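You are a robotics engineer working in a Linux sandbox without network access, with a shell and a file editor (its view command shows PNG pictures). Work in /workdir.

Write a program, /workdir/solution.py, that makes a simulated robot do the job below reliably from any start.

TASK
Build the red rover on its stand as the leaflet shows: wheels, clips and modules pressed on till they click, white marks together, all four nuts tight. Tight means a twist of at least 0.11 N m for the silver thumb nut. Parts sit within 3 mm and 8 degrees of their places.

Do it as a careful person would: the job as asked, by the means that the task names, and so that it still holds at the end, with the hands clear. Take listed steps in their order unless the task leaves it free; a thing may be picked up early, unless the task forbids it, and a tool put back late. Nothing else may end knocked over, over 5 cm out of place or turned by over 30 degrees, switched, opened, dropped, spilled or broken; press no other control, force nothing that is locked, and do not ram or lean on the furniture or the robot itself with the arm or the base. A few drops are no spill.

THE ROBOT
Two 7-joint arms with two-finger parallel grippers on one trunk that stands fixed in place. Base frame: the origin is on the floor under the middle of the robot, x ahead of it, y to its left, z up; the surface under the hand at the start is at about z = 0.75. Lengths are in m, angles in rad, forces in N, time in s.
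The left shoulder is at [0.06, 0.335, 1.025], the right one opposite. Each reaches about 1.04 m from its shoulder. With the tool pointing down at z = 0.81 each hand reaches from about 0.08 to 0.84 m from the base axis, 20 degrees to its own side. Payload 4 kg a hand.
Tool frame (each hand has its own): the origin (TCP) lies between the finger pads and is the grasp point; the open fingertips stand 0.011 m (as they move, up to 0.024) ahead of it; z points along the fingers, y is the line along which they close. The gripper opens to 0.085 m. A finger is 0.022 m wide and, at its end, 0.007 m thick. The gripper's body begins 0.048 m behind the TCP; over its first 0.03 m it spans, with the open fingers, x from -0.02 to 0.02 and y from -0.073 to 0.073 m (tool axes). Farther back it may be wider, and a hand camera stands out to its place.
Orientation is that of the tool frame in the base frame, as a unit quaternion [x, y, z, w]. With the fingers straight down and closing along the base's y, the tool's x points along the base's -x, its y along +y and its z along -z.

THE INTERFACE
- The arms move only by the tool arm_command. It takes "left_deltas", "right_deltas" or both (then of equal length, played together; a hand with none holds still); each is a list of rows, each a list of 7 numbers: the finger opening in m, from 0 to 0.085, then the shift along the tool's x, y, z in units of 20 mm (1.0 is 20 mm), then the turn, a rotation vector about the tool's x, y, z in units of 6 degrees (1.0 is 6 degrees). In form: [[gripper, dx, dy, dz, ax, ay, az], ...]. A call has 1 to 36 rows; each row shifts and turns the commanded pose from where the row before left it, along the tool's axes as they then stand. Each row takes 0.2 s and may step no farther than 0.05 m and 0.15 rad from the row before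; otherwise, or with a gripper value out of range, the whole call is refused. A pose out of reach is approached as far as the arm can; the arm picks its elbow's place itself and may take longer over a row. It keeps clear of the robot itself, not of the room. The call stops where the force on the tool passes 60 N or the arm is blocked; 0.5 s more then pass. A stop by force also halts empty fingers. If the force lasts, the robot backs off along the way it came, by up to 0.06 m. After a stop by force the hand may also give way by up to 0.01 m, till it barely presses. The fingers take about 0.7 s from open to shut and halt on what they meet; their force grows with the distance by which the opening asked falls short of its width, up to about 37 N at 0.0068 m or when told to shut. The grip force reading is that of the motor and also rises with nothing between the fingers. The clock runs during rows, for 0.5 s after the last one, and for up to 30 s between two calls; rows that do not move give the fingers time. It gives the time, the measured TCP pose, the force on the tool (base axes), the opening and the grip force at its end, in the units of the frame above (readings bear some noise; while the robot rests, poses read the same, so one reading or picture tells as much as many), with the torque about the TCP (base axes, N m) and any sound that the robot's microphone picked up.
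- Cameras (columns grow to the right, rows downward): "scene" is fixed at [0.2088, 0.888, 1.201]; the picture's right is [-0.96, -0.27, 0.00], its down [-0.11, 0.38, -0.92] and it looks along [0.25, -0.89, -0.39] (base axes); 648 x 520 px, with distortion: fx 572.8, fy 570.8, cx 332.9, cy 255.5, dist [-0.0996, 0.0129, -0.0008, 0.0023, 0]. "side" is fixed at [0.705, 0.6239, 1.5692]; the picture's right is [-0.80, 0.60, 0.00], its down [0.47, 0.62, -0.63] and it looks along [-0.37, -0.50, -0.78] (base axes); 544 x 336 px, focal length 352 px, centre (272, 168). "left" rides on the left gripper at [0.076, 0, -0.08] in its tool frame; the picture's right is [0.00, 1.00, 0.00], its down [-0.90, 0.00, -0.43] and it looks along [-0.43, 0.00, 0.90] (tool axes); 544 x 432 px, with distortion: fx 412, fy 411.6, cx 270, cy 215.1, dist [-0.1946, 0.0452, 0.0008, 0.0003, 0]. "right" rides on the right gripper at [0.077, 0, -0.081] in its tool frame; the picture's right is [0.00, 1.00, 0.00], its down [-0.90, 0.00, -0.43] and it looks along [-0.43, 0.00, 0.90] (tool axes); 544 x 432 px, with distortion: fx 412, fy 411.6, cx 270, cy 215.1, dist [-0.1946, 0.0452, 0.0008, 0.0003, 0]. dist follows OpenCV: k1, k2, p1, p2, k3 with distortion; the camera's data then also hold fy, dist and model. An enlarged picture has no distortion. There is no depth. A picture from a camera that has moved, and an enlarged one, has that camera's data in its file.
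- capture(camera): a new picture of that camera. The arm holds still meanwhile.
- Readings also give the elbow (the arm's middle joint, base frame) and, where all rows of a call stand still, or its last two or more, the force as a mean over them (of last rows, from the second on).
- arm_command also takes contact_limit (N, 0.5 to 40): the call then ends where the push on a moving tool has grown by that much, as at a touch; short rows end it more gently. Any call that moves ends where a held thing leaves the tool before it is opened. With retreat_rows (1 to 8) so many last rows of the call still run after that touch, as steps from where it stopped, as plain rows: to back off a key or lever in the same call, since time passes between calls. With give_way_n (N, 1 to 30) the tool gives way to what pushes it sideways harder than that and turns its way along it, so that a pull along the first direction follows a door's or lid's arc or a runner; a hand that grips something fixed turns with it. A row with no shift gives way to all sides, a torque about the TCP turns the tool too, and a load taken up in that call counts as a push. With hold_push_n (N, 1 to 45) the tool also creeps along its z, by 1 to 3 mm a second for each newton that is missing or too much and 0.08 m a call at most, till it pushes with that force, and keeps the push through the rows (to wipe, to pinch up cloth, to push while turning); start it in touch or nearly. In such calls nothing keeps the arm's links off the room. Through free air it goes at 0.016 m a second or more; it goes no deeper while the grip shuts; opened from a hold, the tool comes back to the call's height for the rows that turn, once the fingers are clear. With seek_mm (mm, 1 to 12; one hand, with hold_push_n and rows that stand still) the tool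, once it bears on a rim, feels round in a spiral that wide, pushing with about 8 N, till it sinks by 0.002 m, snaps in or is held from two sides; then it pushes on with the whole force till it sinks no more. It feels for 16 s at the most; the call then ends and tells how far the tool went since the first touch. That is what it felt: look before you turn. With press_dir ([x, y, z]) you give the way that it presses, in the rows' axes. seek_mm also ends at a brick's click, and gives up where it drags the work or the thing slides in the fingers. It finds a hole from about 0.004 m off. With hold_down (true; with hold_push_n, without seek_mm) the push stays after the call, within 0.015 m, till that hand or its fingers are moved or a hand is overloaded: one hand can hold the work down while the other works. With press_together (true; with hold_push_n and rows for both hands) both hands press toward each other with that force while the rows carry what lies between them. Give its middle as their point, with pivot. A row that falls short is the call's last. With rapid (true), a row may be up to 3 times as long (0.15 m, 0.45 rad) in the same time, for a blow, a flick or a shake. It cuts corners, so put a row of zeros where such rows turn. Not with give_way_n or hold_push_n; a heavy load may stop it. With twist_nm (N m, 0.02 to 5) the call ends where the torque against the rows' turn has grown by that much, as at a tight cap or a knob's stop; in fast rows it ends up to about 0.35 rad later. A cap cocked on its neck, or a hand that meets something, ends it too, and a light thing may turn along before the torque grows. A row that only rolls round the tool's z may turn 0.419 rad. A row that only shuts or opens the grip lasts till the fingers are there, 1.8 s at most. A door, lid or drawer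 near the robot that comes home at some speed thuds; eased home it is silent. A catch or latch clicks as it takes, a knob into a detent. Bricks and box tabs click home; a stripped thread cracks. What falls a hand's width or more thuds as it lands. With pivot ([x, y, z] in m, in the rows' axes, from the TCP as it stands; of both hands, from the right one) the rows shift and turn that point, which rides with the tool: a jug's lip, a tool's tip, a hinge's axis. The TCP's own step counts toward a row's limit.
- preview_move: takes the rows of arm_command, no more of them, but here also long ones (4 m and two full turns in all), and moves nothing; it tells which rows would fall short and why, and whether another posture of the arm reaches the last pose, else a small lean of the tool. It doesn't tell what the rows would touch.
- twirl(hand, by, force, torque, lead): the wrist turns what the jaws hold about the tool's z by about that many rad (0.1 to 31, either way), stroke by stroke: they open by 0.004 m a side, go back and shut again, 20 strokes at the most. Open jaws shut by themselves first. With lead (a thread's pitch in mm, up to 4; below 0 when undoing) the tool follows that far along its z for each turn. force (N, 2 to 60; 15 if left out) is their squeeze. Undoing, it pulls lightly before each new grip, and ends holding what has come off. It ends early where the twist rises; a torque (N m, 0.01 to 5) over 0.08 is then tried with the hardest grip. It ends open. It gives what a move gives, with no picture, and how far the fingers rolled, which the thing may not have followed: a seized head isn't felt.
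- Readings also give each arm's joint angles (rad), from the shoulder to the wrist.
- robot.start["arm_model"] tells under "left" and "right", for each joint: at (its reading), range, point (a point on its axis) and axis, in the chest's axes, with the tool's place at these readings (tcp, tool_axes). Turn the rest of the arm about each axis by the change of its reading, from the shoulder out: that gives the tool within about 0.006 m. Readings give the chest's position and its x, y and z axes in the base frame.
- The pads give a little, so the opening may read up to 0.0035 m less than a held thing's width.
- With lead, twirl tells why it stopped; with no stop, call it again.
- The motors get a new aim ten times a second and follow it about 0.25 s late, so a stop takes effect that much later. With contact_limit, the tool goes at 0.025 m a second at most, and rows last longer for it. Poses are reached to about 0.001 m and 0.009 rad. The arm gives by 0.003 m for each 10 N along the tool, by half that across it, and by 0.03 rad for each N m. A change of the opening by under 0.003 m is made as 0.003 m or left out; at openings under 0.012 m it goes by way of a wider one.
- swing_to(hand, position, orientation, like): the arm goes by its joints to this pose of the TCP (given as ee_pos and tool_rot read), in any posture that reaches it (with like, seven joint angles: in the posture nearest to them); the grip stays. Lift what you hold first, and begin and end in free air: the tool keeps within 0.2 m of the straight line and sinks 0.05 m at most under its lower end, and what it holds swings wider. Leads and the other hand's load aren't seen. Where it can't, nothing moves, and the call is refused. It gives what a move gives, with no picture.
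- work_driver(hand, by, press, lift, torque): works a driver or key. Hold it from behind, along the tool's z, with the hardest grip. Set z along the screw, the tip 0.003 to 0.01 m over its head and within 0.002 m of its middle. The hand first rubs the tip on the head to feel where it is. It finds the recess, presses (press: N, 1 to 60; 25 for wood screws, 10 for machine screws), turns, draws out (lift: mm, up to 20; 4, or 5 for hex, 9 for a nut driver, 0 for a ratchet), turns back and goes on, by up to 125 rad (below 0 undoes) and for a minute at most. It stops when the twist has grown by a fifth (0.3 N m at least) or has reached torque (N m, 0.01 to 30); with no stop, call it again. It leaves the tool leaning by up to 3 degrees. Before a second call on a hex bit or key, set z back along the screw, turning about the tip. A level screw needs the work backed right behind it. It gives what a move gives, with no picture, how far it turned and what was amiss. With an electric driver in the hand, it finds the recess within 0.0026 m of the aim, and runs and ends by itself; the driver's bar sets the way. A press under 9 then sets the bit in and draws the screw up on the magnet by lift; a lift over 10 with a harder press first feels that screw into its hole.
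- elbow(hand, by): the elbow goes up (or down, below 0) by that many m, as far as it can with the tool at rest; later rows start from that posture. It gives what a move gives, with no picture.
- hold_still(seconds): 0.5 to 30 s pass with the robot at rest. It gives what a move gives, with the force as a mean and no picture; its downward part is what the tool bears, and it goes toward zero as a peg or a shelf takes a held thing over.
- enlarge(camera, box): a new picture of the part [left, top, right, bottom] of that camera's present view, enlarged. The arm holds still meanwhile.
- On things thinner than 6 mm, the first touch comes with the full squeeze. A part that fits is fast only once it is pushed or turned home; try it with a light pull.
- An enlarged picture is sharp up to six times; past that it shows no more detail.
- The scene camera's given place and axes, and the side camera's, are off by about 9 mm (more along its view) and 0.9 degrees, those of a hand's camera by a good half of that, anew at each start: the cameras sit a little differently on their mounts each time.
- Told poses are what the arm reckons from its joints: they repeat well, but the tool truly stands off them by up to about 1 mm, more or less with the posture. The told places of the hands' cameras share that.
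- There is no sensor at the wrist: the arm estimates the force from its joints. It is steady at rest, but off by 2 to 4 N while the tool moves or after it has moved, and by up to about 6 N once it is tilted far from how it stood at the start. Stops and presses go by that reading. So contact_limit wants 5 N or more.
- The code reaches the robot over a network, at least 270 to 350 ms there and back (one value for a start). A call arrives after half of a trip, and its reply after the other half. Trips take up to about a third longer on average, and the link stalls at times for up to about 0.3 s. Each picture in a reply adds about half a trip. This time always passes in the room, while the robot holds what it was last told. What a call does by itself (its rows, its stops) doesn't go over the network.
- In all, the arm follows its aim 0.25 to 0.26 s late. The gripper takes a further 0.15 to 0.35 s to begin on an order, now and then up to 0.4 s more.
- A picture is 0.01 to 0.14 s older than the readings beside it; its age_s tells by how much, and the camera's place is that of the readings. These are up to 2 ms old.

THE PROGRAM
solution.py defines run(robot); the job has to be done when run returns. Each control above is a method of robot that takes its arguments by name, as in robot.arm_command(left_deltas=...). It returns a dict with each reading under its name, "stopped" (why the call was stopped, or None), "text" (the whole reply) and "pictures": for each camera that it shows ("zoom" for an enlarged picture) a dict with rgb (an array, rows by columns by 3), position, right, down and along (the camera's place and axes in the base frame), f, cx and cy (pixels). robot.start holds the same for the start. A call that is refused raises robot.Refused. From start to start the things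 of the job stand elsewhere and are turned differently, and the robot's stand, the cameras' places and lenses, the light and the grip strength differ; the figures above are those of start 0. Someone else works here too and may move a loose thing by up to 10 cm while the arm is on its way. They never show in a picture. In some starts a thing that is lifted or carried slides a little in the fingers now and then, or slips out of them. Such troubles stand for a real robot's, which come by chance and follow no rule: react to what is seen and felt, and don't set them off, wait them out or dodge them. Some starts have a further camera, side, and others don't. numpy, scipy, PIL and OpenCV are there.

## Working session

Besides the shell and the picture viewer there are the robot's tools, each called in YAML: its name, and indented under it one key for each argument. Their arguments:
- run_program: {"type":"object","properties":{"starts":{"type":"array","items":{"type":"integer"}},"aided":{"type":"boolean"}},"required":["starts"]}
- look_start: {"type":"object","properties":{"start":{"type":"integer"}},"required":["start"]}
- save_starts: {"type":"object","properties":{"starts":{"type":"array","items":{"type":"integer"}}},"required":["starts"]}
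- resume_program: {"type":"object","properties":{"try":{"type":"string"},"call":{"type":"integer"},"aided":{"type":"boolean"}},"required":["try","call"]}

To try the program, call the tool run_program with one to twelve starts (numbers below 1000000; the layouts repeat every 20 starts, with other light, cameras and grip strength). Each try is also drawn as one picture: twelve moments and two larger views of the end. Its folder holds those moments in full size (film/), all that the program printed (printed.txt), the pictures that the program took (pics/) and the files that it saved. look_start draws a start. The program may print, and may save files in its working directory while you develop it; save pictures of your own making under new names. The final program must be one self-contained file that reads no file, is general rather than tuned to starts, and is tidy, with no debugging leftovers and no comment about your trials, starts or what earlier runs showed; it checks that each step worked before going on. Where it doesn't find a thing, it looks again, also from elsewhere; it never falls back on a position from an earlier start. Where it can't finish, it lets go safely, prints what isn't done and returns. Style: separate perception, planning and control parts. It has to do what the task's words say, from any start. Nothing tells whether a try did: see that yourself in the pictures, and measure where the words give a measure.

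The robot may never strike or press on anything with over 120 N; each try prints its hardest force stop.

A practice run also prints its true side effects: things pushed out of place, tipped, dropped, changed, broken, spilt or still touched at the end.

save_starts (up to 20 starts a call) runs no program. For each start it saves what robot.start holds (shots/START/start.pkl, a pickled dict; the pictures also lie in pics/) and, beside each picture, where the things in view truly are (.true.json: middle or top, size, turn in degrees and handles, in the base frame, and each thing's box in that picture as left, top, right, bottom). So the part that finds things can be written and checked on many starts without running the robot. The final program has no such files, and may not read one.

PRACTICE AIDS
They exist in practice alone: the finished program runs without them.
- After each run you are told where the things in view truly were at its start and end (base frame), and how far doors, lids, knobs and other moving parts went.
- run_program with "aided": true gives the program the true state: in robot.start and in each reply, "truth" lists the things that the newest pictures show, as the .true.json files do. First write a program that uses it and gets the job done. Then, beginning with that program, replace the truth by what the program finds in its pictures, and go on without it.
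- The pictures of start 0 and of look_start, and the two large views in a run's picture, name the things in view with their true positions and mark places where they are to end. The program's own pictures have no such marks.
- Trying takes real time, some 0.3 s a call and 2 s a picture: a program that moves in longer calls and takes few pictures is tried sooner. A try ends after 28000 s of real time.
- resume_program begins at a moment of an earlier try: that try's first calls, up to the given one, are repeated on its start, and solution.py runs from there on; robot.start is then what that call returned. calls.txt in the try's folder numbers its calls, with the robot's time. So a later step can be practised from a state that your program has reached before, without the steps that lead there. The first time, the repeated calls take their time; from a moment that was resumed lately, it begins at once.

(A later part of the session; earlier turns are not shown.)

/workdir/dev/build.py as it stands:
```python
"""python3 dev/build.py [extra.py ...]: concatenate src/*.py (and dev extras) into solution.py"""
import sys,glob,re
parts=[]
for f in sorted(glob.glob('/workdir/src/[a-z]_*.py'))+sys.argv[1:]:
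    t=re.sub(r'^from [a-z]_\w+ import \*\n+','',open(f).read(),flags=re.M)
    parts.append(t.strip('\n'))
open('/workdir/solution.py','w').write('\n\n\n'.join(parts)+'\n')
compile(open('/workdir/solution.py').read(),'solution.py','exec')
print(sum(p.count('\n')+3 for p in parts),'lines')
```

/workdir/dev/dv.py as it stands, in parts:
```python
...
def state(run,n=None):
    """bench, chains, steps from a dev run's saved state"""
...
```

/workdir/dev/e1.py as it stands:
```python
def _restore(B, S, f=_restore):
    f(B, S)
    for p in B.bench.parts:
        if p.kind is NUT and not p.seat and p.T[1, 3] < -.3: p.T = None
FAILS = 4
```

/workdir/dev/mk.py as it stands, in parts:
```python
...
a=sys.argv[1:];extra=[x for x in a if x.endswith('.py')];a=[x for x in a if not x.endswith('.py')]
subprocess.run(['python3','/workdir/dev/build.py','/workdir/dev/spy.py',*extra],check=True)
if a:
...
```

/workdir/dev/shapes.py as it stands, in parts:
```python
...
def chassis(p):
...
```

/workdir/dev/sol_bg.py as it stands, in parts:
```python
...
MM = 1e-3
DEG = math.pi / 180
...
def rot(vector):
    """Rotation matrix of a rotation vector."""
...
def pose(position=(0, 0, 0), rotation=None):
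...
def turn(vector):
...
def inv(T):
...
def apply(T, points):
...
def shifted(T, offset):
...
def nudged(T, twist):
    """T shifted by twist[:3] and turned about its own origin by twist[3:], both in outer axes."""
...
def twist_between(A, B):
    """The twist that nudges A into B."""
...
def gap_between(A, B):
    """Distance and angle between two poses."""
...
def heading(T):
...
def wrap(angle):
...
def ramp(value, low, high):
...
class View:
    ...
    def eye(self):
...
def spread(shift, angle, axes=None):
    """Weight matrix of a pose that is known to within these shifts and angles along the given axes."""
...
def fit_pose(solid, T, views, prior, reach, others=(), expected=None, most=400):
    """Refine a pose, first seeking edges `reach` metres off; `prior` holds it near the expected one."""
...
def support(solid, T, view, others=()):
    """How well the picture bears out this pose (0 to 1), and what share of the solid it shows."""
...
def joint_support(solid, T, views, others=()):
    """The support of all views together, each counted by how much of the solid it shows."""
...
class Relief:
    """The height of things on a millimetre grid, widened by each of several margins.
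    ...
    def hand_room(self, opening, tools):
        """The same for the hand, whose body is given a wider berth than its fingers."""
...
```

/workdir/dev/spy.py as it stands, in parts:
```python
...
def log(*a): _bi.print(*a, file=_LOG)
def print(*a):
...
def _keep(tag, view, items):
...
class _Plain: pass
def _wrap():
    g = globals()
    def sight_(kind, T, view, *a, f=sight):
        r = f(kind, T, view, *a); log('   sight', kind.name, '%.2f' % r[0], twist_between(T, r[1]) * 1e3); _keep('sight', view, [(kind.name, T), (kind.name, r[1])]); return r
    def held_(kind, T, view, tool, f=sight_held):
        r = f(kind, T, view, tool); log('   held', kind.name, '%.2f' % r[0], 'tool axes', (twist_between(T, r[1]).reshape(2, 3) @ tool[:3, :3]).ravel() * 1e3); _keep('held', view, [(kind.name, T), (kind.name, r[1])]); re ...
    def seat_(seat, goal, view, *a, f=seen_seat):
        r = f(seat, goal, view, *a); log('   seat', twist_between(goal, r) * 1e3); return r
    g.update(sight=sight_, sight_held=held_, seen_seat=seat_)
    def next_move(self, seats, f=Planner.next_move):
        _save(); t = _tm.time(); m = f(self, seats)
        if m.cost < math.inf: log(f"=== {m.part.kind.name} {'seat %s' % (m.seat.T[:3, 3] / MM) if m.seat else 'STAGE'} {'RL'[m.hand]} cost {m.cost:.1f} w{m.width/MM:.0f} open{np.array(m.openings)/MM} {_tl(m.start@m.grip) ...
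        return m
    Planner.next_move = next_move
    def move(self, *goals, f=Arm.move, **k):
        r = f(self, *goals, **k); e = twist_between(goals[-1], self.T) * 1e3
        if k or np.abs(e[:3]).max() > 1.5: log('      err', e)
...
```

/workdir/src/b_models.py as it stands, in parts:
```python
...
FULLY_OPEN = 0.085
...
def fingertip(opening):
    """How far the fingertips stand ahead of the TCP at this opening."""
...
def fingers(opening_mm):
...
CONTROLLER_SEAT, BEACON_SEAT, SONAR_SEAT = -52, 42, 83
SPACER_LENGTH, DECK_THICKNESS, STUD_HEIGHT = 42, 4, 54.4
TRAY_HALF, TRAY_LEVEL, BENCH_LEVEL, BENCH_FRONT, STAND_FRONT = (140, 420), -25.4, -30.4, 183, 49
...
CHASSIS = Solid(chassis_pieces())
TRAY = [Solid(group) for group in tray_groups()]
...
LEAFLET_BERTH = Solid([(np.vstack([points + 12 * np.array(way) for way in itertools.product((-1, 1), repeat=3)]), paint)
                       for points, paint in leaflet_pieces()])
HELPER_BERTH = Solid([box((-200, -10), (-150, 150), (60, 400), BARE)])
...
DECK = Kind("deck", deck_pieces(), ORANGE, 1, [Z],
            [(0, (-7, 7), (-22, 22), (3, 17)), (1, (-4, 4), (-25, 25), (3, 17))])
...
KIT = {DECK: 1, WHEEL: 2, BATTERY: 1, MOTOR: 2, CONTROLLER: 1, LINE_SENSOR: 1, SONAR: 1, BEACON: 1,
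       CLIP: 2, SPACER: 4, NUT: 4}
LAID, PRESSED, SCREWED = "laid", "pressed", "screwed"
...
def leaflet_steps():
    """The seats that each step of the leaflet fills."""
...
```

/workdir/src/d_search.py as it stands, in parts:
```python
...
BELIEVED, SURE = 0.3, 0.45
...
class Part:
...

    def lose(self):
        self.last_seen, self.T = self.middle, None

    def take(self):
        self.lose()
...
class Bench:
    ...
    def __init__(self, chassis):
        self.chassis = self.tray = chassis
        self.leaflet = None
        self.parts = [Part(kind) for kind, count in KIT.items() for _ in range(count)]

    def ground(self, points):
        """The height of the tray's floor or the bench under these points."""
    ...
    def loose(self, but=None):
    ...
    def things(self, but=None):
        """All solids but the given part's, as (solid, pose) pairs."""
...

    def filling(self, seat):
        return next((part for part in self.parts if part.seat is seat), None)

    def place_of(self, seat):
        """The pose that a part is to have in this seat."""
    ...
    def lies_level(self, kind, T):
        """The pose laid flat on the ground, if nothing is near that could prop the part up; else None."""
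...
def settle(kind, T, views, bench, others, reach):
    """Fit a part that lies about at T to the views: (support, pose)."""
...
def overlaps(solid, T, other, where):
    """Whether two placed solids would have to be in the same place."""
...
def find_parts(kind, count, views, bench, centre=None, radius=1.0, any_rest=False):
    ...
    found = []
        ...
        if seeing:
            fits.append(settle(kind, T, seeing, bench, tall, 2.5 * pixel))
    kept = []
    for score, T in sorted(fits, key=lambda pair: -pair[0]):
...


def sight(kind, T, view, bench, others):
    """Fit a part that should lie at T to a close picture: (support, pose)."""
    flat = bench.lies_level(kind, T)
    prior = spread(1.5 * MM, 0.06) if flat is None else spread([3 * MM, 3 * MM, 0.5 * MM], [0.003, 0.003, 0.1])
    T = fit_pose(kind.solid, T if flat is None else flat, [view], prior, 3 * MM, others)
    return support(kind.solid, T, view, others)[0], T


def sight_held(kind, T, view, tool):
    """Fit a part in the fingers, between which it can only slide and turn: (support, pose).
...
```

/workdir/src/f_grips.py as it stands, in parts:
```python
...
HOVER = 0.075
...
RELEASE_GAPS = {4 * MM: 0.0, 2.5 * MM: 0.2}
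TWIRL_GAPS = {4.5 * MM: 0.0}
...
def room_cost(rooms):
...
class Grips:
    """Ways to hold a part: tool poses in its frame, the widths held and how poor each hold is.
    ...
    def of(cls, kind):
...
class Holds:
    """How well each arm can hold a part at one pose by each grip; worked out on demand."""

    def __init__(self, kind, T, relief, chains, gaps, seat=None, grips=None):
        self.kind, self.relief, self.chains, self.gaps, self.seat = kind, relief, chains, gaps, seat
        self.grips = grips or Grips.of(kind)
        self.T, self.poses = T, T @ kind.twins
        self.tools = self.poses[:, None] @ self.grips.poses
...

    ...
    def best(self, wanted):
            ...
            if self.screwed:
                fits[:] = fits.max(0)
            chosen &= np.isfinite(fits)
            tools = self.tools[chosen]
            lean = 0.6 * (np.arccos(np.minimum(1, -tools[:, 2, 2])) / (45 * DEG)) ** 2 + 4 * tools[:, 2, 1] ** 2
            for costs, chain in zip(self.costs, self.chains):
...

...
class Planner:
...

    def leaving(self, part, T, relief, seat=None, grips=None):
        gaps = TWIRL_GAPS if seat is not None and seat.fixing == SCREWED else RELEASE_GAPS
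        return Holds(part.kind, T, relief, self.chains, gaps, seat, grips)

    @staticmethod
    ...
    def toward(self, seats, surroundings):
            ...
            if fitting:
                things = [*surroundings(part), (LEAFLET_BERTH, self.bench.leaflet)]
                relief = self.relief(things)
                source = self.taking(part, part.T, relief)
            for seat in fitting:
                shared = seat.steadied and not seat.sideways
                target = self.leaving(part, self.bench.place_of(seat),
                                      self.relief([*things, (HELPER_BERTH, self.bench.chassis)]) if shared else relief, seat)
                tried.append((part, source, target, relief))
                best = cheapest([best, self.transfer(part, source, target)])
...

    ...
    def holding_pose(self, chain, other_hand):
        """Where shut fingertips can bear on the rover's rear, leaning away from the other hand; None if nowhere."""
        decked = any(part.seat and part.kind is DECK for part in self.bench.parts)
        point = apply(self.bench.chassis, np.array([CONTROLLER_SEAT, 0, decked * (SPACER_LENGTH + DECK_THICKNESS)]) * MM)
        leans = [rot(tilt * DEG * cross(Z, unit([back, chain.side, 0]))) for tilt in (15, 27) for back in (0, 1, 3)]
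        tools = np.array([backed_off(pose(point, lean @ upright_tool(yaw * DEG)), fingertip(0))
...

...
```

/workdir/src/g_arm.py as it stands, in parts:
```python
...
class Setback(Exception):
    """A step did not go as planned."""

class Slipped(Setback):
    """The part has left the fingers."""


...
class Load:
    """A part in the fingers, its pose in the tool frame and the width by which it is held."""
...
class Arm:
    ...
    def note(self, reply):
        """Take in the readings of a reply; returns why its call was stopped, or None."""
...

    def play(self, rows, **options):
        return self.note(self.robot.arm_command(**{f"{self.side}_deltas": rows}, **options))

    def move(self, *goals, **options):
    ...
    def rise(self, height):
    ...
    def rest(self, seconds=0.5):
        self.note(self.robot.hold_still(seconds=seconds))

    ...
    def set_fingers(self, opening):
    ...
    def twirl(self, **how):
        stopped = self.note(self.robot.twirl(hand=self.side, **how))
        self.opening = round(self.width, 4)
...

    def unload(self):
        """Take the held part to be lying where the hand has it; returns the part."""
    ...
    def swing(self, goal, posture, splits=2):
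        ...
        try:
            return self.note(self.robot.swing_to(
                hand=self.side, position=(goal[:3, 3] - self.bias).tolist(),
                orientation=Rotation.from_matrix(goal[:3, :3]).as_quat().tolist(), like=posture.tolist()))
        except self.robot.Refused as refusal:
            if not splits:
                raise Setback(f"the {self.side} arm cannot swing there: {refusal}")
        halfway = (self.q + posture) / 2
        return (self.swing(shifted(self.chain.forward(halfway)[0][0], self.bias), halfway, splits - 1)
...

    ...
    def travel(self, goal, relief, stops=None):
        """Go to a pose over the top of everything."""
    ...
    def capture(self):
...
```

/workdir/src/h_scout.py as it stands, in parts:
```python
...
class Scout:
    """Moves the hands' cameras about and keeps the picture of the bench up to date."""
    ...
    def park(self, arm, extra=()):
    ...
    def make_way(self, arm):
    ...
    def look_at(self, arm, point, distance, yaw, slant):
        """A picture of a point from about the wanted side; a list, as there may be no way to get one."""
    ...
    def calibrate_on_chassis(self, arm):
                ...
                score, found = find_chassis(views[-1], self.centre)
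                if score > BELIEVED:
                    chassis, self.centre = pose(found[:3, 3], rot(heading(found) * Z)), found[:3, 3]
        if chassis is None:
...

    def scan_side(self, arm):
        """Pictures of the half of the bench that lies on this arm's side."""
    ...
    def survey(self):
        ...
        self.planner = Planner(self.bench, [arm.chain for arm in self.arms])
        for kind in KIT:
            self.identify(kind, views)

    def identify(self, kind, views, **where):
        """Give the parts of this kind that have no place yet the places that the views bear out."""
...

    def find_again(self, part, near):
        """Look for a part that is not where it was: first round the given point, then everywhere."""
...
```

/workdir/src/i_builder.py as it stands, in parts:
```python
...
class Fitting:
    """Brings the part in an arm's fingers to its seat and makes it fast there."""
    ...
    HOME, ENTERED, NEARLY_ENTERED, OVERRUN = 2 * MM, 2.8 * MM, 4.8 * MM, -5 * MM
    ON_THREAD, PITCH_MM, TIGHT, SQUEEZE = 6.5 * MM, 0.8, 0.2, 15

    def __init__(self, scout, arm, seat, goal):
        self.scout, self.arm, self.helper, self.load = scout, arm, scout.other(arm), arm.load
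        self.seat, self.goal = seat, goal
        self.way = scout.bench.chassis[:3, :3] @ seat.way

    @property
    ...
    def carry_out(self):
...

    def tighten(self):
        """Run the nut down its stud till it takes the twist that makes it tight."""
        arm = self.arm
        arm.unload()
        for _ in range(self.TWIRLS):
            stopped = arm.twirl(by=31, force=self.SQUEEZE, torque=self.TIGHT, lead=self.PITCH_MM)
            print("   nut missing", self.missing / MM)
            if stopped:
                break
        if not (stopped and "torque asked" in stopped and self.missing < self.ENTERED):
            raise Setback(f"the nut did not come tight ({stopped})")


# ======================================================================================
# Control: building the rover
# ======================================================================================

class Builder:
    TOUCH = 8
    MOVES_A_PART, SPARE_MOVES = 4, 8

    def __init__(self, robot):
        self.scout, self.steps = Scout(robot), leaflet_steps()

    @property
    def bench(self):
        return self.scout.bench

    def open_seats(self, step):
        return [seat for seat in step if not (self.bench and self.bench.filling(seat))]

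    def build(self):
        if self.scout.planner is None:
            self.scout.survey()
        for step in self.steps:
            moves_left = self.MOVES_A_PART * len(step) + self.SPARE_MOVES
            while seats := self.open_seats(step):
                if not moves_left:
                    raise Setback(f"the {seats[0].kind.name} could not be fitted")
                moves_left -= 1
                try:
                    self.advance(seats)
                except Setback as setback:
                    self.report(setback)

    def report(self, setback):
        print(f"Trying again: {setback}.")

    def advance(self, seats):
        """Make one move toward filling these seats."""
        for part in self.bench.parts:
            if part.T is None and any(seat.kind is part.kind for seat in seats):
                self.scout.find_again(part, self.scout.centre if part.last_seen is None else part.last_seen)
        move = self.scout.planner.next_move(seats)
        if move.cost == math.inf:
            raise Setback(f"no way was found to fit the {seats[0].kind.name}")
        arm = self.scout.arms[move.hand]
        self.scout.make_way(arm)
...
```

```bash
cd /workdir; export OMP_NUM_THREADS=1; python3 - <<'E'
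def sub(p,*pairs):
    t=open(p).read()
    for a,b in pairs:
        assert t.count(a)==1,(p,a,t.count(a))
        t=t.replace(a,b)
    open(p,'w').write(t)
sub('src/f_grips.py',
('''    def __init__(self, kind, T, relief, chains, gaps, seat=None, grips=None):
        self.kind, self.relief, self.chains, self.gaps, self.seat = kind, relief, chains, gaps, seat
        self.grips = grips or Grips.of(kind)
''','''    def __init__(self, kind, T, relief, chains, gaps, seat=None, berth=None):
        self.kind, self.relief, self.chains, self.gaps = kind, relief, chains, gaps
        self.seat, self.berth, self.grips = seat, berth, Grips.of(kind)
'''),
('''                fits[:] = fits.max(0)
''','''                fits[:] = fits.max(0)
            if self.berth is not None:
                fits[chosen] += room_cost(self.berth.hand_room(width, self.tools[chosen]))
'''),
('''    def leaving(self, part, T, relief, seat=None, grips=None):
        gaps = TWIRL_GAPS if seat is not None and seat.fixing == SCREWED else RELEASE_GAPS
        return Holds(part.kind, T, relief, self.chains, gaps, seat, grips)
''','''    def leaving(self, part, T, relief):
        return Holds(part.kind, T, relief, self.chains, RELEASE_GAPS)

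    def seating(self, seat, relief):
        gaps = TWIRL_GAPS if seat.fixing == SCREWED else RELEASE_GAPS
        berth = Relief([(HELPER_BERTH, self.bench.chassis)]) if seat.steadied and not seat.sideways else None
        return Holds(seat.kind, self.bench.place_of(seat), relief, self.chains, gaps, seat, berth)
'''),
('''                things = [*surroundings(part), (LEAFLET_BERTH, self.bench.leaflet)]
                relief = self.relief(things)
''','''                relief = self.relief([*surroundings(part), (LEAFLET_BERTH, self.bench.leaflet)])
'''),
('''                shared = seat.steadied and not seat.sideways
                target = self.leaving(part, self.bench.place_of(seat),
                                      self.relief([*things, (HELPER_BERTH, self.bench.chassis)]) if shared else relief, seat)
''','''                target = self.seating(seat, relief)
'''),
('''        decked = any(part.seat and part.kind is DECK for part in self.bench.parts)
        point = apply(self.bench.chassis, np.array([CONTROLLER_SEAT, 0, decked * (SPACER_LENGTH + DECK_THICKNESS)]) * MM)
''','''        point = apply(self.bench.top()[1], CONTROLLER_SEAT * MM * X)
'''))

sub('src/d_search.py',
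('''        self.parts = [Part(kind) for kind, count in KIT.items() for _ in range(count)]
''','''        self.parts = [Part(kind) for kind, count in KIT.items() for _ in range(count)]
        self.letdowns = []
'''),
('''    def filling(self, seat):
''','''    def top(self):
        """The rover's uppermost plate, as a (solid, pose) pair."""
        decks = [(DECK.solid, part.T) for part in self.parts if part.seat and part.kind is DECK]
        return decks[0] if decks else (CHASSIS, self.chassis)

    def shift_tray(self, motion):
        """Move the tray with all that is on it."""
        for part in self.parts:
            if part.seat or (part.T is not None and self.off_tray(part.middle) == 0):
                part.T = motion @ part.T
        self.chassis = self.tray = motion @ self.chassis

    def off_tray(self, point):
        return np.linalg.norm(np.maximum(np.abs(apply(inv(self.tray), point)[:2]) - np.array(TRAY_HALF) * MM, 0))

    def doubt(self, kind, T):
        """How much less a find counts for lying far out, or where a close look has shown no such part."""
        middle = apply(T, kind.solid.middle)
        return (0.12 * ramp(self.off_tray(middle), 0.09, 0.2)
                + 0.08 * sum(other is kind and np.linalg.norm(middle - point) < 0.012 for other, point in self.letdowns))

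    def filling(self, seat):
'''),
('''            fits.append(settle(kind, T, seeing, bench, tall, 2.5 * pixel))
''','''            score, T = settle(kind, T, seeing, bench, tall, 2.5 * pixel)
            fits.append((score - bench.doubt(kind, T), T))
'''),
('''    """Fit a part that should lie at T to a close picture: (support, pose)."""
    flat = bench.lies_level(kind, T)
    prior = spread(1.5 * MM, 0.06) if flat is None else spread([3 * MM, 3 * MM, 0.5 * MM], [0.003, 0.003, 0.1])
    T = fit_pose(kind.solid, T if flat is None else flat, [view], prior, 3 * MM, others)
    return support(kind.solid, T, view, others)[0], T
''','''    """Fit a part that should lie at T, or else the other way round, to a close picture: (support, pose)."""
    def fitted(start):
        flat = bench.lies_level(kind, start)
        prior = spread(1.5 * MM, 0.06) if flat is None else spread([3 * MM, 3 * MM, 0.5 * MM], [0.003, 0.003, 0.1])
        found = fit_pose(kind.solid, start if flat is None else flat, [view], prior, 3 * MM, others)
        return support(kind.solid, found, view, others)[0], found

    score, found = fitted(T)
    if kind.fold == 1 and found[2, 2] > 0.9:
        rival, turned = fitted(found @ turn(math.pi * Z))
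        if rival > score + 0.02:
            return rival, turned
    return score, found
'''))
t=open('src/d_search.py').read()
t+='''

def seen_in_seat(seat, views, bench, others, raised=0.0):
    """Fit a part to the views in its seat, or so far out of it: (support, pose)."""
    start = shifted(bench.place_of(seat), -raised * bench.chassis[:3, :3] @ seat.way)
    T = fit_pose(seat.kind.solid, start, views, spread(MM, 0.02), 2.5 * MM, others)
    return joint_support(seat.kind.shaded, T, views, others), T


def tray_motion(views, bench):
    """How the tray has slid, if the views clearly show that it has."""
    solid, T = bench.top()
    others = [(other, where) for other, where in bench.things() if other is not solid]
    fitted = fit_pose(solid, T, views, spread([0.005, 0.005, 0.2 * MM], [5e-4, 5e-4, 0.02]), 0.007, others, most=600)
    fitted = fit_pose(solid, fitted, views, spread([0.005, 0.005, 0.2 * MM], [5e-4, 5e-4, 0.02]), 0.002, others, most=600)
    motion = pose(fitted[:3, 3] * (1, 1, 0), rot(wrap(heading(fitted) - heading(T)) * Z)) @ pose(T[:3, 3] * (-1, -1, 0))
    slid = np.linalg.norm(apply(motion @ T, solid.vertices) - apply(T, solid.vertices), axis=1).max()
    clear = joint_support(solid, fitted, views, others) > max(BELIEVED, joint_support(solid, T, views, others) + 0.08)
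    return motion if clear and slid > 2 * MM else np.eye(4)
'''
open('src/d_search.py','w').write(t)

sub('src/g_arm.py',
('''    def play(self, rows, **options):
        return self.note(self.robot.arm_command(**{f"{self.side}_deltas": rows}, **options))
''','''    def command(self, control, **arguments):
        try:
            return self.note(getattr(self.robot, control)(**arguments))
        except self.robot.Refused as refusal:
            raise Refusal(f"{control} was refused for the {self.side} arm: {refusal}") from None

    def play(self, rows, **options):
        return self.command("arm_command", **{f"{self.side}_deltas": rows}, **options)
'''),
('''class Slipped(Setback):''','''class Refusal(Setback):
    """The robot would not take a command."""


class Slipped(Setback):'''),
('self.note(self.robot.hold_still(seconds=seconds))','self.command("hold_still", seconds=seconds)'),
('self.note(self.robot.twirl(hand=self.side, **how))','self.command("twirl", hand=self.side, **how)'),
('''            return self.note(self.robot.swing_to(
                hand=self.side, position=(goal[:3, 3] - self.bias).tolist(),
                orientation=Rotation.from_matrix(goal[:3, :3]).as_quat().tolist(), like=posture.tolist()))
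        except self.robot.Refused as refusal:
            if not splits:
                raise Setback(f"the {self.side} arm cannot swing there: {refusal}")
''','''            return self.command("swing_to", hand=self.side, position=(goal[:3, 3] - self.bias).tolist(),
                                orientation=Rotation.from_matrix(goal[:3, :3]).as_quat().tolist(), like=posture.tolist())
        except Refusal:
            if not splits:
                raise
'''))

t=open('src/h_scout.py').read()
t=t.replace('''        for kind in KIT:
            self.identify(kind, views)
''','''        for any_rest, kind in itertools.product((False, True), KIT):
            self.identify(kind, views, any_rest=any_rest)
''')
a=t.index('    def find_again')
t=t[:a]+'''    def look_round(self, point, distance, slant, yaws):
        """Pictures of a point from several sides, by the hand that is better placed for it."""
        arm = self.arms[int(point[1] > (0.15 if self.arms[1].parked else -0.15))]
        return [view for yaw in yaws for view in self.look_at(arm, point, distance, yaw, slant)]

    def find_in_seats(self, part, seats, views):
        """Give a lost part its place, if it has stayed on one of these seats."""
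        others = self.bench.things()
        fits = [seen_in_seat(seat, views, self.bench, others, raised) for seat in seats if seat.kind is part.kind
                for raised in np.arange(0, min(seat.depth, 0.023) + MM, 2.5 * MM)]
        score, T = max(fits, key=lambda pair: pair[0], default=(0, None))
        if score > 1.2 * BELIEVED and not any(overlaps(part.kind.solid, T, other.kind.solid, other.T)
                                              for other in self.bench.loose()):
            part.T = T

    def find_again(self, part, seats):
        """Look for a part that is not where it was: first round that place, then everywhere."""
        views = []
        if part.last_seen is not None:
            point = np.r_[part.last_seen[:2], self.bench.ground(part.last_seen)]
            views = self.look_round(point, 0.38, 18, (0, -90, -180))
            self.find_in_seats(part, seats, views)
            for any_rest in (False, True):
                self.identify(part.kind, views, centre=point, radius=0.14, any_rest=any_rest, least=SURE - 0.05)
        for arm in self.arms if part.T is None else ():
            views += self.scan_side(arm)
        for least, any_rest in itertools.product((SURE - 0.05, BELIEVED), (False, True)):
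            self.identify(part.kind, views, any_rest=any_rest, least=least)
'''
t=t.replace("def identify(self, kind, views, **where):","def identify(self, kind, views, least=BELIEVED, **where):").replace('''                if score > BELIEVED:
                    part.T = T''','''                if score > least:
                    part.T = T''')
open('src/h_scout.py','w').write(t)

t=open('src/i_builder.py').read()
a=t.index('    def tighten');b=t.index('# =====',a)
t=t[:a]+'''    def tighten(self):
        """Take the nut anew, squarely over its stud, and run it down till it takes the twist that makes it tight."""
        arm, T = self.arm, self.arm.T
        arm.unload()
        arm.set_fingers(self.load.width + 8 * MM)
        upright = Rotation.align_vectors([self.way], [T[:3, 2]])[0].as_matrix() @ T[:3, :3]
        start = self.missing
        squared = pose(self.goal[:3, 3] - self.way * (start + self.NUT_GRIP + fingertip(self.load.width)), upright)
        arm.move(squared)
        for _ in range(self.TWIRLS):
            stopped = arm.twirl(by=31, force=self.SQUEEZE, torque=self.TIGHT, lead=self.PITCH_MM)
            missing = start - (arm.T[:3, 3] - squared[:3, 3]) @ self.way
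            print("   nut missing", start / MM, missing / MM)
            if stopped:
                break
        if not (stopped and "torque asked" in stopped and missing < self.ENTERED):
            arm.set_fingers(self.load.width + 8 * MM)
            arm.rise(HOVER)
            self.load.part.lose()
            raise Setback("the nut did not come tight")


'''+t[b:]
t=t.replace("    ON_THREAD, PITCH_MM, TIGHT, SQUEEZE = 6.5 * MM, 0.8, 0.2, 15\n","    ON_THREAD, NUT_GRIP, PITCH_MM, TIGHT, SQUEEZE = 6.5 * MM, 3.5 * MM, 0.8, 0.2, 15\n")
a=t.index('class Builder')
t=t[:a]+'''class Builder:
    TOUCH = 8
    MOVES_A_PART, SPARE_MOVES = 4, 8
    SEATED = 0.25

    def __init__(self, robot):
        self.scout, self.steps = Scout(robot), leaflet_steps()

    @property
    def bench(self):
        return self.scout.bench

    def open_seats(self, step):
        return [seat for seat in step if not (self.bench and self.bench.filling(seat))]

    def build(self):
        if self.scout.planner is None:
            self.scout.survey()
        for step in self.steps:
            moves_left = self.MOVES_A_PART * len(step) + self.SPARE_MOVES
            while seats := self.open_seats(step):
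                if not moves_left:
                    raise Setback(f"the {seats[0].kind.name} could not be fitted")
                moves_left -= 1
                try:
                    self.advance(seats)
                except Setback as setback:
                    self.report(setback)

    def report(self, setback):
        print(f"Trying again: {setback}.")

    def advance(self, seats):
        """Make one move toward filling these seats."""
        wanted = [part for part in self.bench.parts if not part.seat and any(seat.kind is part.kind for seat in seats)]
        for part in wanted:
            if part.T is None:
                self.scout.find_again(part, seats)
        move = self.scout.planner.next_move(seats)
        if move.cost == math.inf:
            for part in wanted:
                part.lose()
            raise Setback(f"no way was found to fit the {seats[0].kind.name}")
        arm = self.scout.arms[move.hand]
        self.scout.make_way(arm)
        if self.pick(arm, move):
            try:
                self.deliver(arm, move)
            except Setback as setback:
                if not isinstance(setback, Slipped):
                    move.part.failed_grips.append(move.grip)
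                self.empty_hand(arm, move)
                raise

    def pick(self, arm, move):
        """Take the part; False if it has turned out to lie otherwise than was planned for."""
        part, planned = move.part, move.start @ move.grip
        arm.set_fingers(FULLY_OPEN)
        arm.travel(shifted(planned, HOVER * Z), self.scout.relief())
        others = self.bench.things(but=part)
        score, found = sight(part.kind, move.start, arm.capture(), self.bench, others)
        if score < BELIEVED:
            self.bench.letdowns.append((part.kind, part.middle))
            part.lose()
            raise Setback(f"the {part.kind.name} is not where it was")
        part.T, tool = found, found @ move.grip
        shift, angle = gap_between(planned, tool)
        if shift > 5 * MM or angle > 10 * DEG or self.scout.planner.relief(others).hand_room(move.openings[0], tool)[0] < 0:
            return False
        arm.set_fingers(move.openings[0])
        stopped = arm.move(shifted(tool, 0.05 * Z)) or arm.move(tool, contact_limit=self.TOUCH)
        if not stopped:
            arm.set_fingers(0)
        if stopped or not -3.5 * MM < arm.width - move.width < 2 * MM:
            part.failed_grips.append(move.grip)
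            arm.set_fingers(move.openings[0])
            arm.rise(HOVER)
            raise Setback(f"the {part.kind.name} could not be gripped")
        held = inv(move.grip)
        arm.load = Load(part, nudged(held, twist_between(held, inv(arm.T) @ found) * [1, 0, 1, 0, 1, 0]), move.width)
        move.start = found
        part.take()
        return True

    def deliver(self, arm, move):
        """Bring the held part to its seat, or to the spot where it is to be gripped anew."""
        if move.seat is None:
            self.put_down(arm, move.goal, move.openings[1])
        else:
            Fitting(self.scout, arm, move.seat, move.goal).carry_out()
            self.release(arm, move.openings[1])
            self.inspect(arm, move.part, move.seat)

    def put_down(self, arm, goal, opening):
        load = arm.load
        arm.travel(shifted(goal @ inv(load.T), 0.04 * Z), self.scout.relief())
        _, T = sight_held(load.part.kind, arm.T @ load.T, arm.capture(), arm.T)
        load.T = inv(arm.T) @ T
        tool = goal @ inv(load.T)
        arm.move(shifted(tool, 0.02 * Z))
        arm.move(shifted(tool, -0.5 * MM * Z), contact_limit=self.TOUCH)
        self.release(arm, opening)

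    def release(self, arm, opening):
        if arm.load:
            arm.unload()
            arm.set_fingers(opening)
        arm.rise(HOVER)

    def empty_hand(self, arm, move):
        """After a setback, put the part back where it was taken from, unless it has fallen already."""
        try:
            if arm.load:
                arm.rest(1)
                self.put_down(arm, move.start, move.openings[0])
        except Slipped:
            arm.unload().lose()
            arm.rise(0.04)

    def inspect(self, arm, part, seat):
        """Make sure by pictures that the part sits in its seat."""
        arm.set_fingers(FULLY_OPEN)
        views = [arm.capture()]
        for _ in range(2):
            self.bench.shift_tray(tray_motion(views, self.bench))
            if seen_in_seat(seat, views, self.bench, self.bench.things(but=part))[0] > self.SEATED:
                part.T, part.seat = self.bench.place_of(seat), seat
                return
            views = self.scout.look_round(part.middle, 0.25, 30, (0, -180))
        part.lose()
        raise Setback(f"the {part.kind.name} is not in its seat")

    def finish(self):
        """Leave both hands empty and clear of the work, and say what is left to do."""
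        for arm in sorted(self.scout.arms, key=lambda arm: arm.load is None):
            try:
                if arm.load:
                    self.let_go(arm)
                self.scout.park(arm)
            except Setback as setback:
                print(f"The {arm.side} hand is not parked: {setback}.")
        missing = [seat.kind.name for step in self.steps for seat in self.open_seats(step)]
        print("Not fitted: " + ", ".join(missing) + "." if missing else "The rover is built.")

    def let_go(self, arm):
        """Lower the held part onto whatever is under it and open the fingers."""
        opening = min(FULLY_OPEN, arm.load.width + 8 * MM)
        with contextlib.suppress(Slipped):
            arm.move(shifted(arm.T, (self.bench.ground(arm.T[:3, 3]) - arm.T[2, 3]) * Z), contact_limit=self.TOUCH)
        self.release(arm, opening)


def run(robot):
    builder = Builder(robot)
    try:
        builder.build()
    except Setback as setback:
        print(f"Giving up: {setback}.")
    builder.finish()
'''
open('src/i_builder.py','w').write(t)
sub('src/d_search.py',('''    def lose(self):
        self.last_seen, self.T = self.middle, None
''','''    def lose(self):
        if self.T is not None:
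            self.last_seen, self.T = self.middle, None
'''))
sub('dev/spy.py',("    g.update(sight=sight_,","""    def in_seat(seat, views, bench, others, raised=0.0, f=seen_in_seat):
        r = f(seat, views, bench, others, raised)
        if not raised: log('   inspect', seat.kind.name, '%.2f' % r[0], twist_between(bench.place_of(seat), r[1]) * 1e3); _keep('inspect', views[-1], [(seat.kind.name, r[1])])
        return r
    def tray(views, bench, f=tray_motion):
        r = f(views, bench)
        if not np.allclose(r, np.eye(4)): log('   TRAY', twist_between(bench.chassis, r @ bench.chassis) * 1e3)
        return r
    def parts(kind, count, views, bench, f=find_parts, **k):
        t = _tm.time(); r = f(kind, count, views, bench, **k)
        log('   find', kind.name, 'any' * k.get('any_rest', 0), 'near' * ('radius' in k), *['| %.2f %s up%s' % (s, apply(T, kind.solid.middle) / MM, T[2, :3]) for s, T in r], '%.0fs' % (_tm.time() - t)); return r
    g.update(seen_in_seat=in_seat, tray_motion=tray, find_parts=parts)
    g.update(sight=sight_,"""))
E
python3 - <<'E'
import sys;sys.path[:0]=['/workdir/dev']
import subprocess;subprocess.run(['python3','/workdir/dev/build.py'])
from dv import *
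b,ch,steps=state('018');P=Planner(b,ch)
m=P.next_move([s for s in steps[6] if not b.filling(s)]);print(m.cost,m.hand,m.grip, fingertip(.022), (m.goal@m.grip)[:3,:3])
for tag,n,v,items in fits('017'):
    if tag=='pic' and n in (321,341,370,397,419,444,467):
        bb,_,_=state('017',n+1);t=time.time();M=tray_motion([v],bb);print(n,np.allclose(M,np.eye(4)),end=' ')
        for d in ([.004,-.003,0],[0,.006,0]):
            b2=copy.deepcopy(bb) if 0 else state('017',n+1)[0];b2.shift_tray(pose(d));M=tray_motion([v],b2);print(twist_between(bb.chassis,M@b2.chassis)[[0,1,5]]*1e3,end=' ')
        print('%.1f'%(time.time()-t))
E
```

```text
2299 lines
0.8863681093698988 1 [[ 1.    -0.    -0.     0.   ]
 [ 0.    -1.    -0.     0.   ]
 [-0.    -0.    -1.     0.032]
 [ 0.     0.     0.     1.   ]] 0.02406293789640454 [[-1.  0. -0.]
 [ 0.  1. -0.]
 [ 0. -0. -1.]]
```

```bash
cd /workdir; export OMP_NUM_THREADS=1; cat > dev/ed.py <<'E'
def sub(p,*pairs):
    p='/workdir/'+p;t=open(p).read()
    for a,b in pairs:
        assert t.count(a)==1,(p,a,t.count(a))
        t=t.replace(a,b)
    open(p,'w').write(t)
def between(p,a,b,new):
    p='/workdir/'+p;t=open(p).read();assert t.count(a)==1,(a,t.count(a));i=t.index(a);j=t.index(b,i+1) if b else len(t)
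    open(p,'w').write(t[:i]+new+t[j:])
E
cd dev; python3 - <<'E'
from ed import *
sub('src/i_builder.py',
('''        arm, T = self.arm, self.arm.T
        arm.unload()
        arm.set_fingers(self.load.width + 8 * MM)
        upright = Rotation.align_vectors([self.way], [T[:3, 2]])[0].as_matrix() @ T[:3, :3]
        start = self.missing
        squared = pose(self.goal[:3, 3] - self.way * (start + self.NUT_GRIP + fingertip(self.load.width)), upright)
        arm.move(squared)
''','''        arm, start = self.arm, self.missing
        arm.unload()
        arm.set_fingers(self.load.width + 8 * MM)
        arm.move(shifted(self.goal @ self.grip, -start * self.way))
'''),
("missing = start - (arm.T[:3, 3] - squared[:3, 3]) @ self.way","missing = ((self.goal @ self.grip)[:3, 3] - arm.T[:3, 3]) @ self.way"),
("ON_THREAD, NUT_GRIP, PITCH_MM, TIGHT, SQUEEZE = 6.5 * MM, 3.5 * MM,","ON_THREAD, PITCH_MM, TIGHT, SQUEEZE = 6.5 * MM,"),
("    def __init__(self, scout, arm, seat, goal):","    def __init__(self, scout, arm, move):"),
('''        self.seat, self.goal = seat, goal
        self.way = scout.bench.chassis[:3, :3] @ seat.way
''','''        self.seat, self.goal, self.grip = move.seat, move.goal, move.grip
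        self.way = scout.bench.chassis[:3, :3] @ move.seat.way
'''),
("Fitting(self.scout, arm, move.seat, move.goal)","Fitting(self.scout, arm, move)"))
import subprocess;subprocess.run(['python3','/workdir/dev/build.py'])
from dv import *
for tag,n,v,items in fits('017'):
    if tag=='pic' and n in (322,342,371,398,420,445,468):
        bb,_,_=state('017',n);t=time.time();M=tray_motion([v],bb);print(n,np.allclose(M,np.eye(4)),end=' ')
        for d in ([.004,-.003,0],[0,.006,0]):
            b2=state('017',n)[0];b2.shift_tray(pose(d));M=tray_motion([v],b2);print(twist_between(bb.chassis,M@b2.chassis)[[0,1,5]]*1e3,end=' ')
        print('%.1f'%(time.time()-t))
E
cd ..; echo "FAILS = 4" > dev/e1.py; python3 dev/mk.py 018 513 dev/e1.py
```

```text
2296 lines
322 True [ 1.44  -1.28  -0.662] [ 0.12  -1.248 -2.441] 0.8
342 True [0.655 0.221 5.004] [0.371 0.302 2.126] 0.5
371 False [ 2.232 -0.074  1.942] [ 2.132 -0.127  1.273] 0.5
398 False [2.154 0.213 0.364] [2.163 0.468 2.429] 0.7
420 True [ 1.14  -0.007 -2.676] [ 1.147 -0.019 -2.128] 0.8
445 True [ 0.866  0.807 -4.937] [ 0.869  0.818 -4.97 ] 0.7
468 False [ 1.026  1.368 -7.263] [ 1.023  1.372 -7.297] 0.6
2424 lines
```

resume_program:
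  try: "018_start0"
  call: 513

```text
start 0: the program ran to its end; ended at 2246 s after 172 calls; force stops 0; side effects: none; picture: runs/019_start0/film.png
truly, at the start (base frame, m): gear motor middle [0.303, 0.011, 0.77], turned 82.0 degrees; gear motor middle [0.539, 0.11, 0.775], turned -70.0 degrees; rover battery middle [0.465, 0.185, 0.766], turned 180.0 degrees; deck spacer middle [0.505, 0.408, 0.771], turned -57.0 degrees; deck spacer middle [0.396, 0.436, 0.771], turned -84.0 degrees; deck spacer middle [0.469, 0.256, 0.776], turned 40.0 degrees; deck spacer middle [0.478, 0.294, 0.776], turned 83.0 degrees; rover deck middle [0.557, -0.402, 0.777], turned 80.0 degrees; drive wheel middle [0.384, -0.17, 0.766], turned -70.0 degrees; drive wheel middle [0.441, 0.11, 0.766], turned 32.0 degrees; motor clip middle [0.317, -0.204, 0.766], turned -105.0 degrees; motor clip middle [0.316, -0.07, 0.766], turned -104.0 degrees; silver thumb nut middle [0.635, 0.33, 0.757], turned -138.0 degrees; silver thumb nut middle [0.496, 0.359, 0.762], turned -88.0 degrees; silver thumb nut middle [0.661, 0.243, 0.757], turned 122.0 degrees; silver thumb nut middle [0.359, 0.296, 0.762], turned -14.0 degrees
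truly, at the end (base frame, m): gear motor middle [0.485, 0.024, 0.786], turned 173.0 degrees; deck spacer middle [0.537, 0.009, 0.783], turned -19.0 degrees; deck spacer middle [0.371, 0.03, 0.819], turned 47.0 degrees; deck spacer middle [0.359, -0.065, 0.819], turned 31.0 degrees; rover deck middle [0.456, -0.029, 0.833], turned 173.0 degrees; drive wheel middle [0.49, -0.11, 0.784], turned 7.0 degrees; drive wheel middle [0.508, 0.042, 0.783], turned -175.0 degrees; silver thumb nut middle [0.531, -0.087, 0.814], turned 3.0 degrees; silver thumb nut middle [0.377, 0.029, 0.851], turned -7.0 degrees; silver thumb nut middle [0.543, 0.008, 0.814], turned 45.0 degrees; silver thumb nut middle [0.366, 0.299, 0.762], turned -13.0 degrees; line sensor middle [0.365, -0.018, 0.807], turned 173.0 degrees; rover control module middle [0.492, -0.243, 0.764], turned -173.0 degrees; range sensor middle [0.406, -0.264, 0.763], turned 17.0 degrees; rover beacon middle [0.501, -0.168, 0.765], turned -96.0 degrees; rover chassis middle [0.447, -0.028, 0.799], turned 173.0 degrees
Trying again: the nut did not come tight.
Trying again: the nut would not go in.
Trying again: the nut would not go in.
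Trying again: the nut is not where it was.
CRASH ast):
  File "solution.py", line 2414, in run
    try: _run(SPY)
         ~~~~^^^^^
  File "solution.py", line 2291, in run
    builder.build()
    ~~~~~~~~~~~~~^^
  File "solution.py", line 2163, in build
    self.report(setback)
    ~~~~~~~~~~~^^^^^^^^^
  File "solution.py", line 2379, in report
    if self.fails >= FAILS: raise SystemExit
                            ^^^^^^^^^^^^^^^^
SystemExit
```

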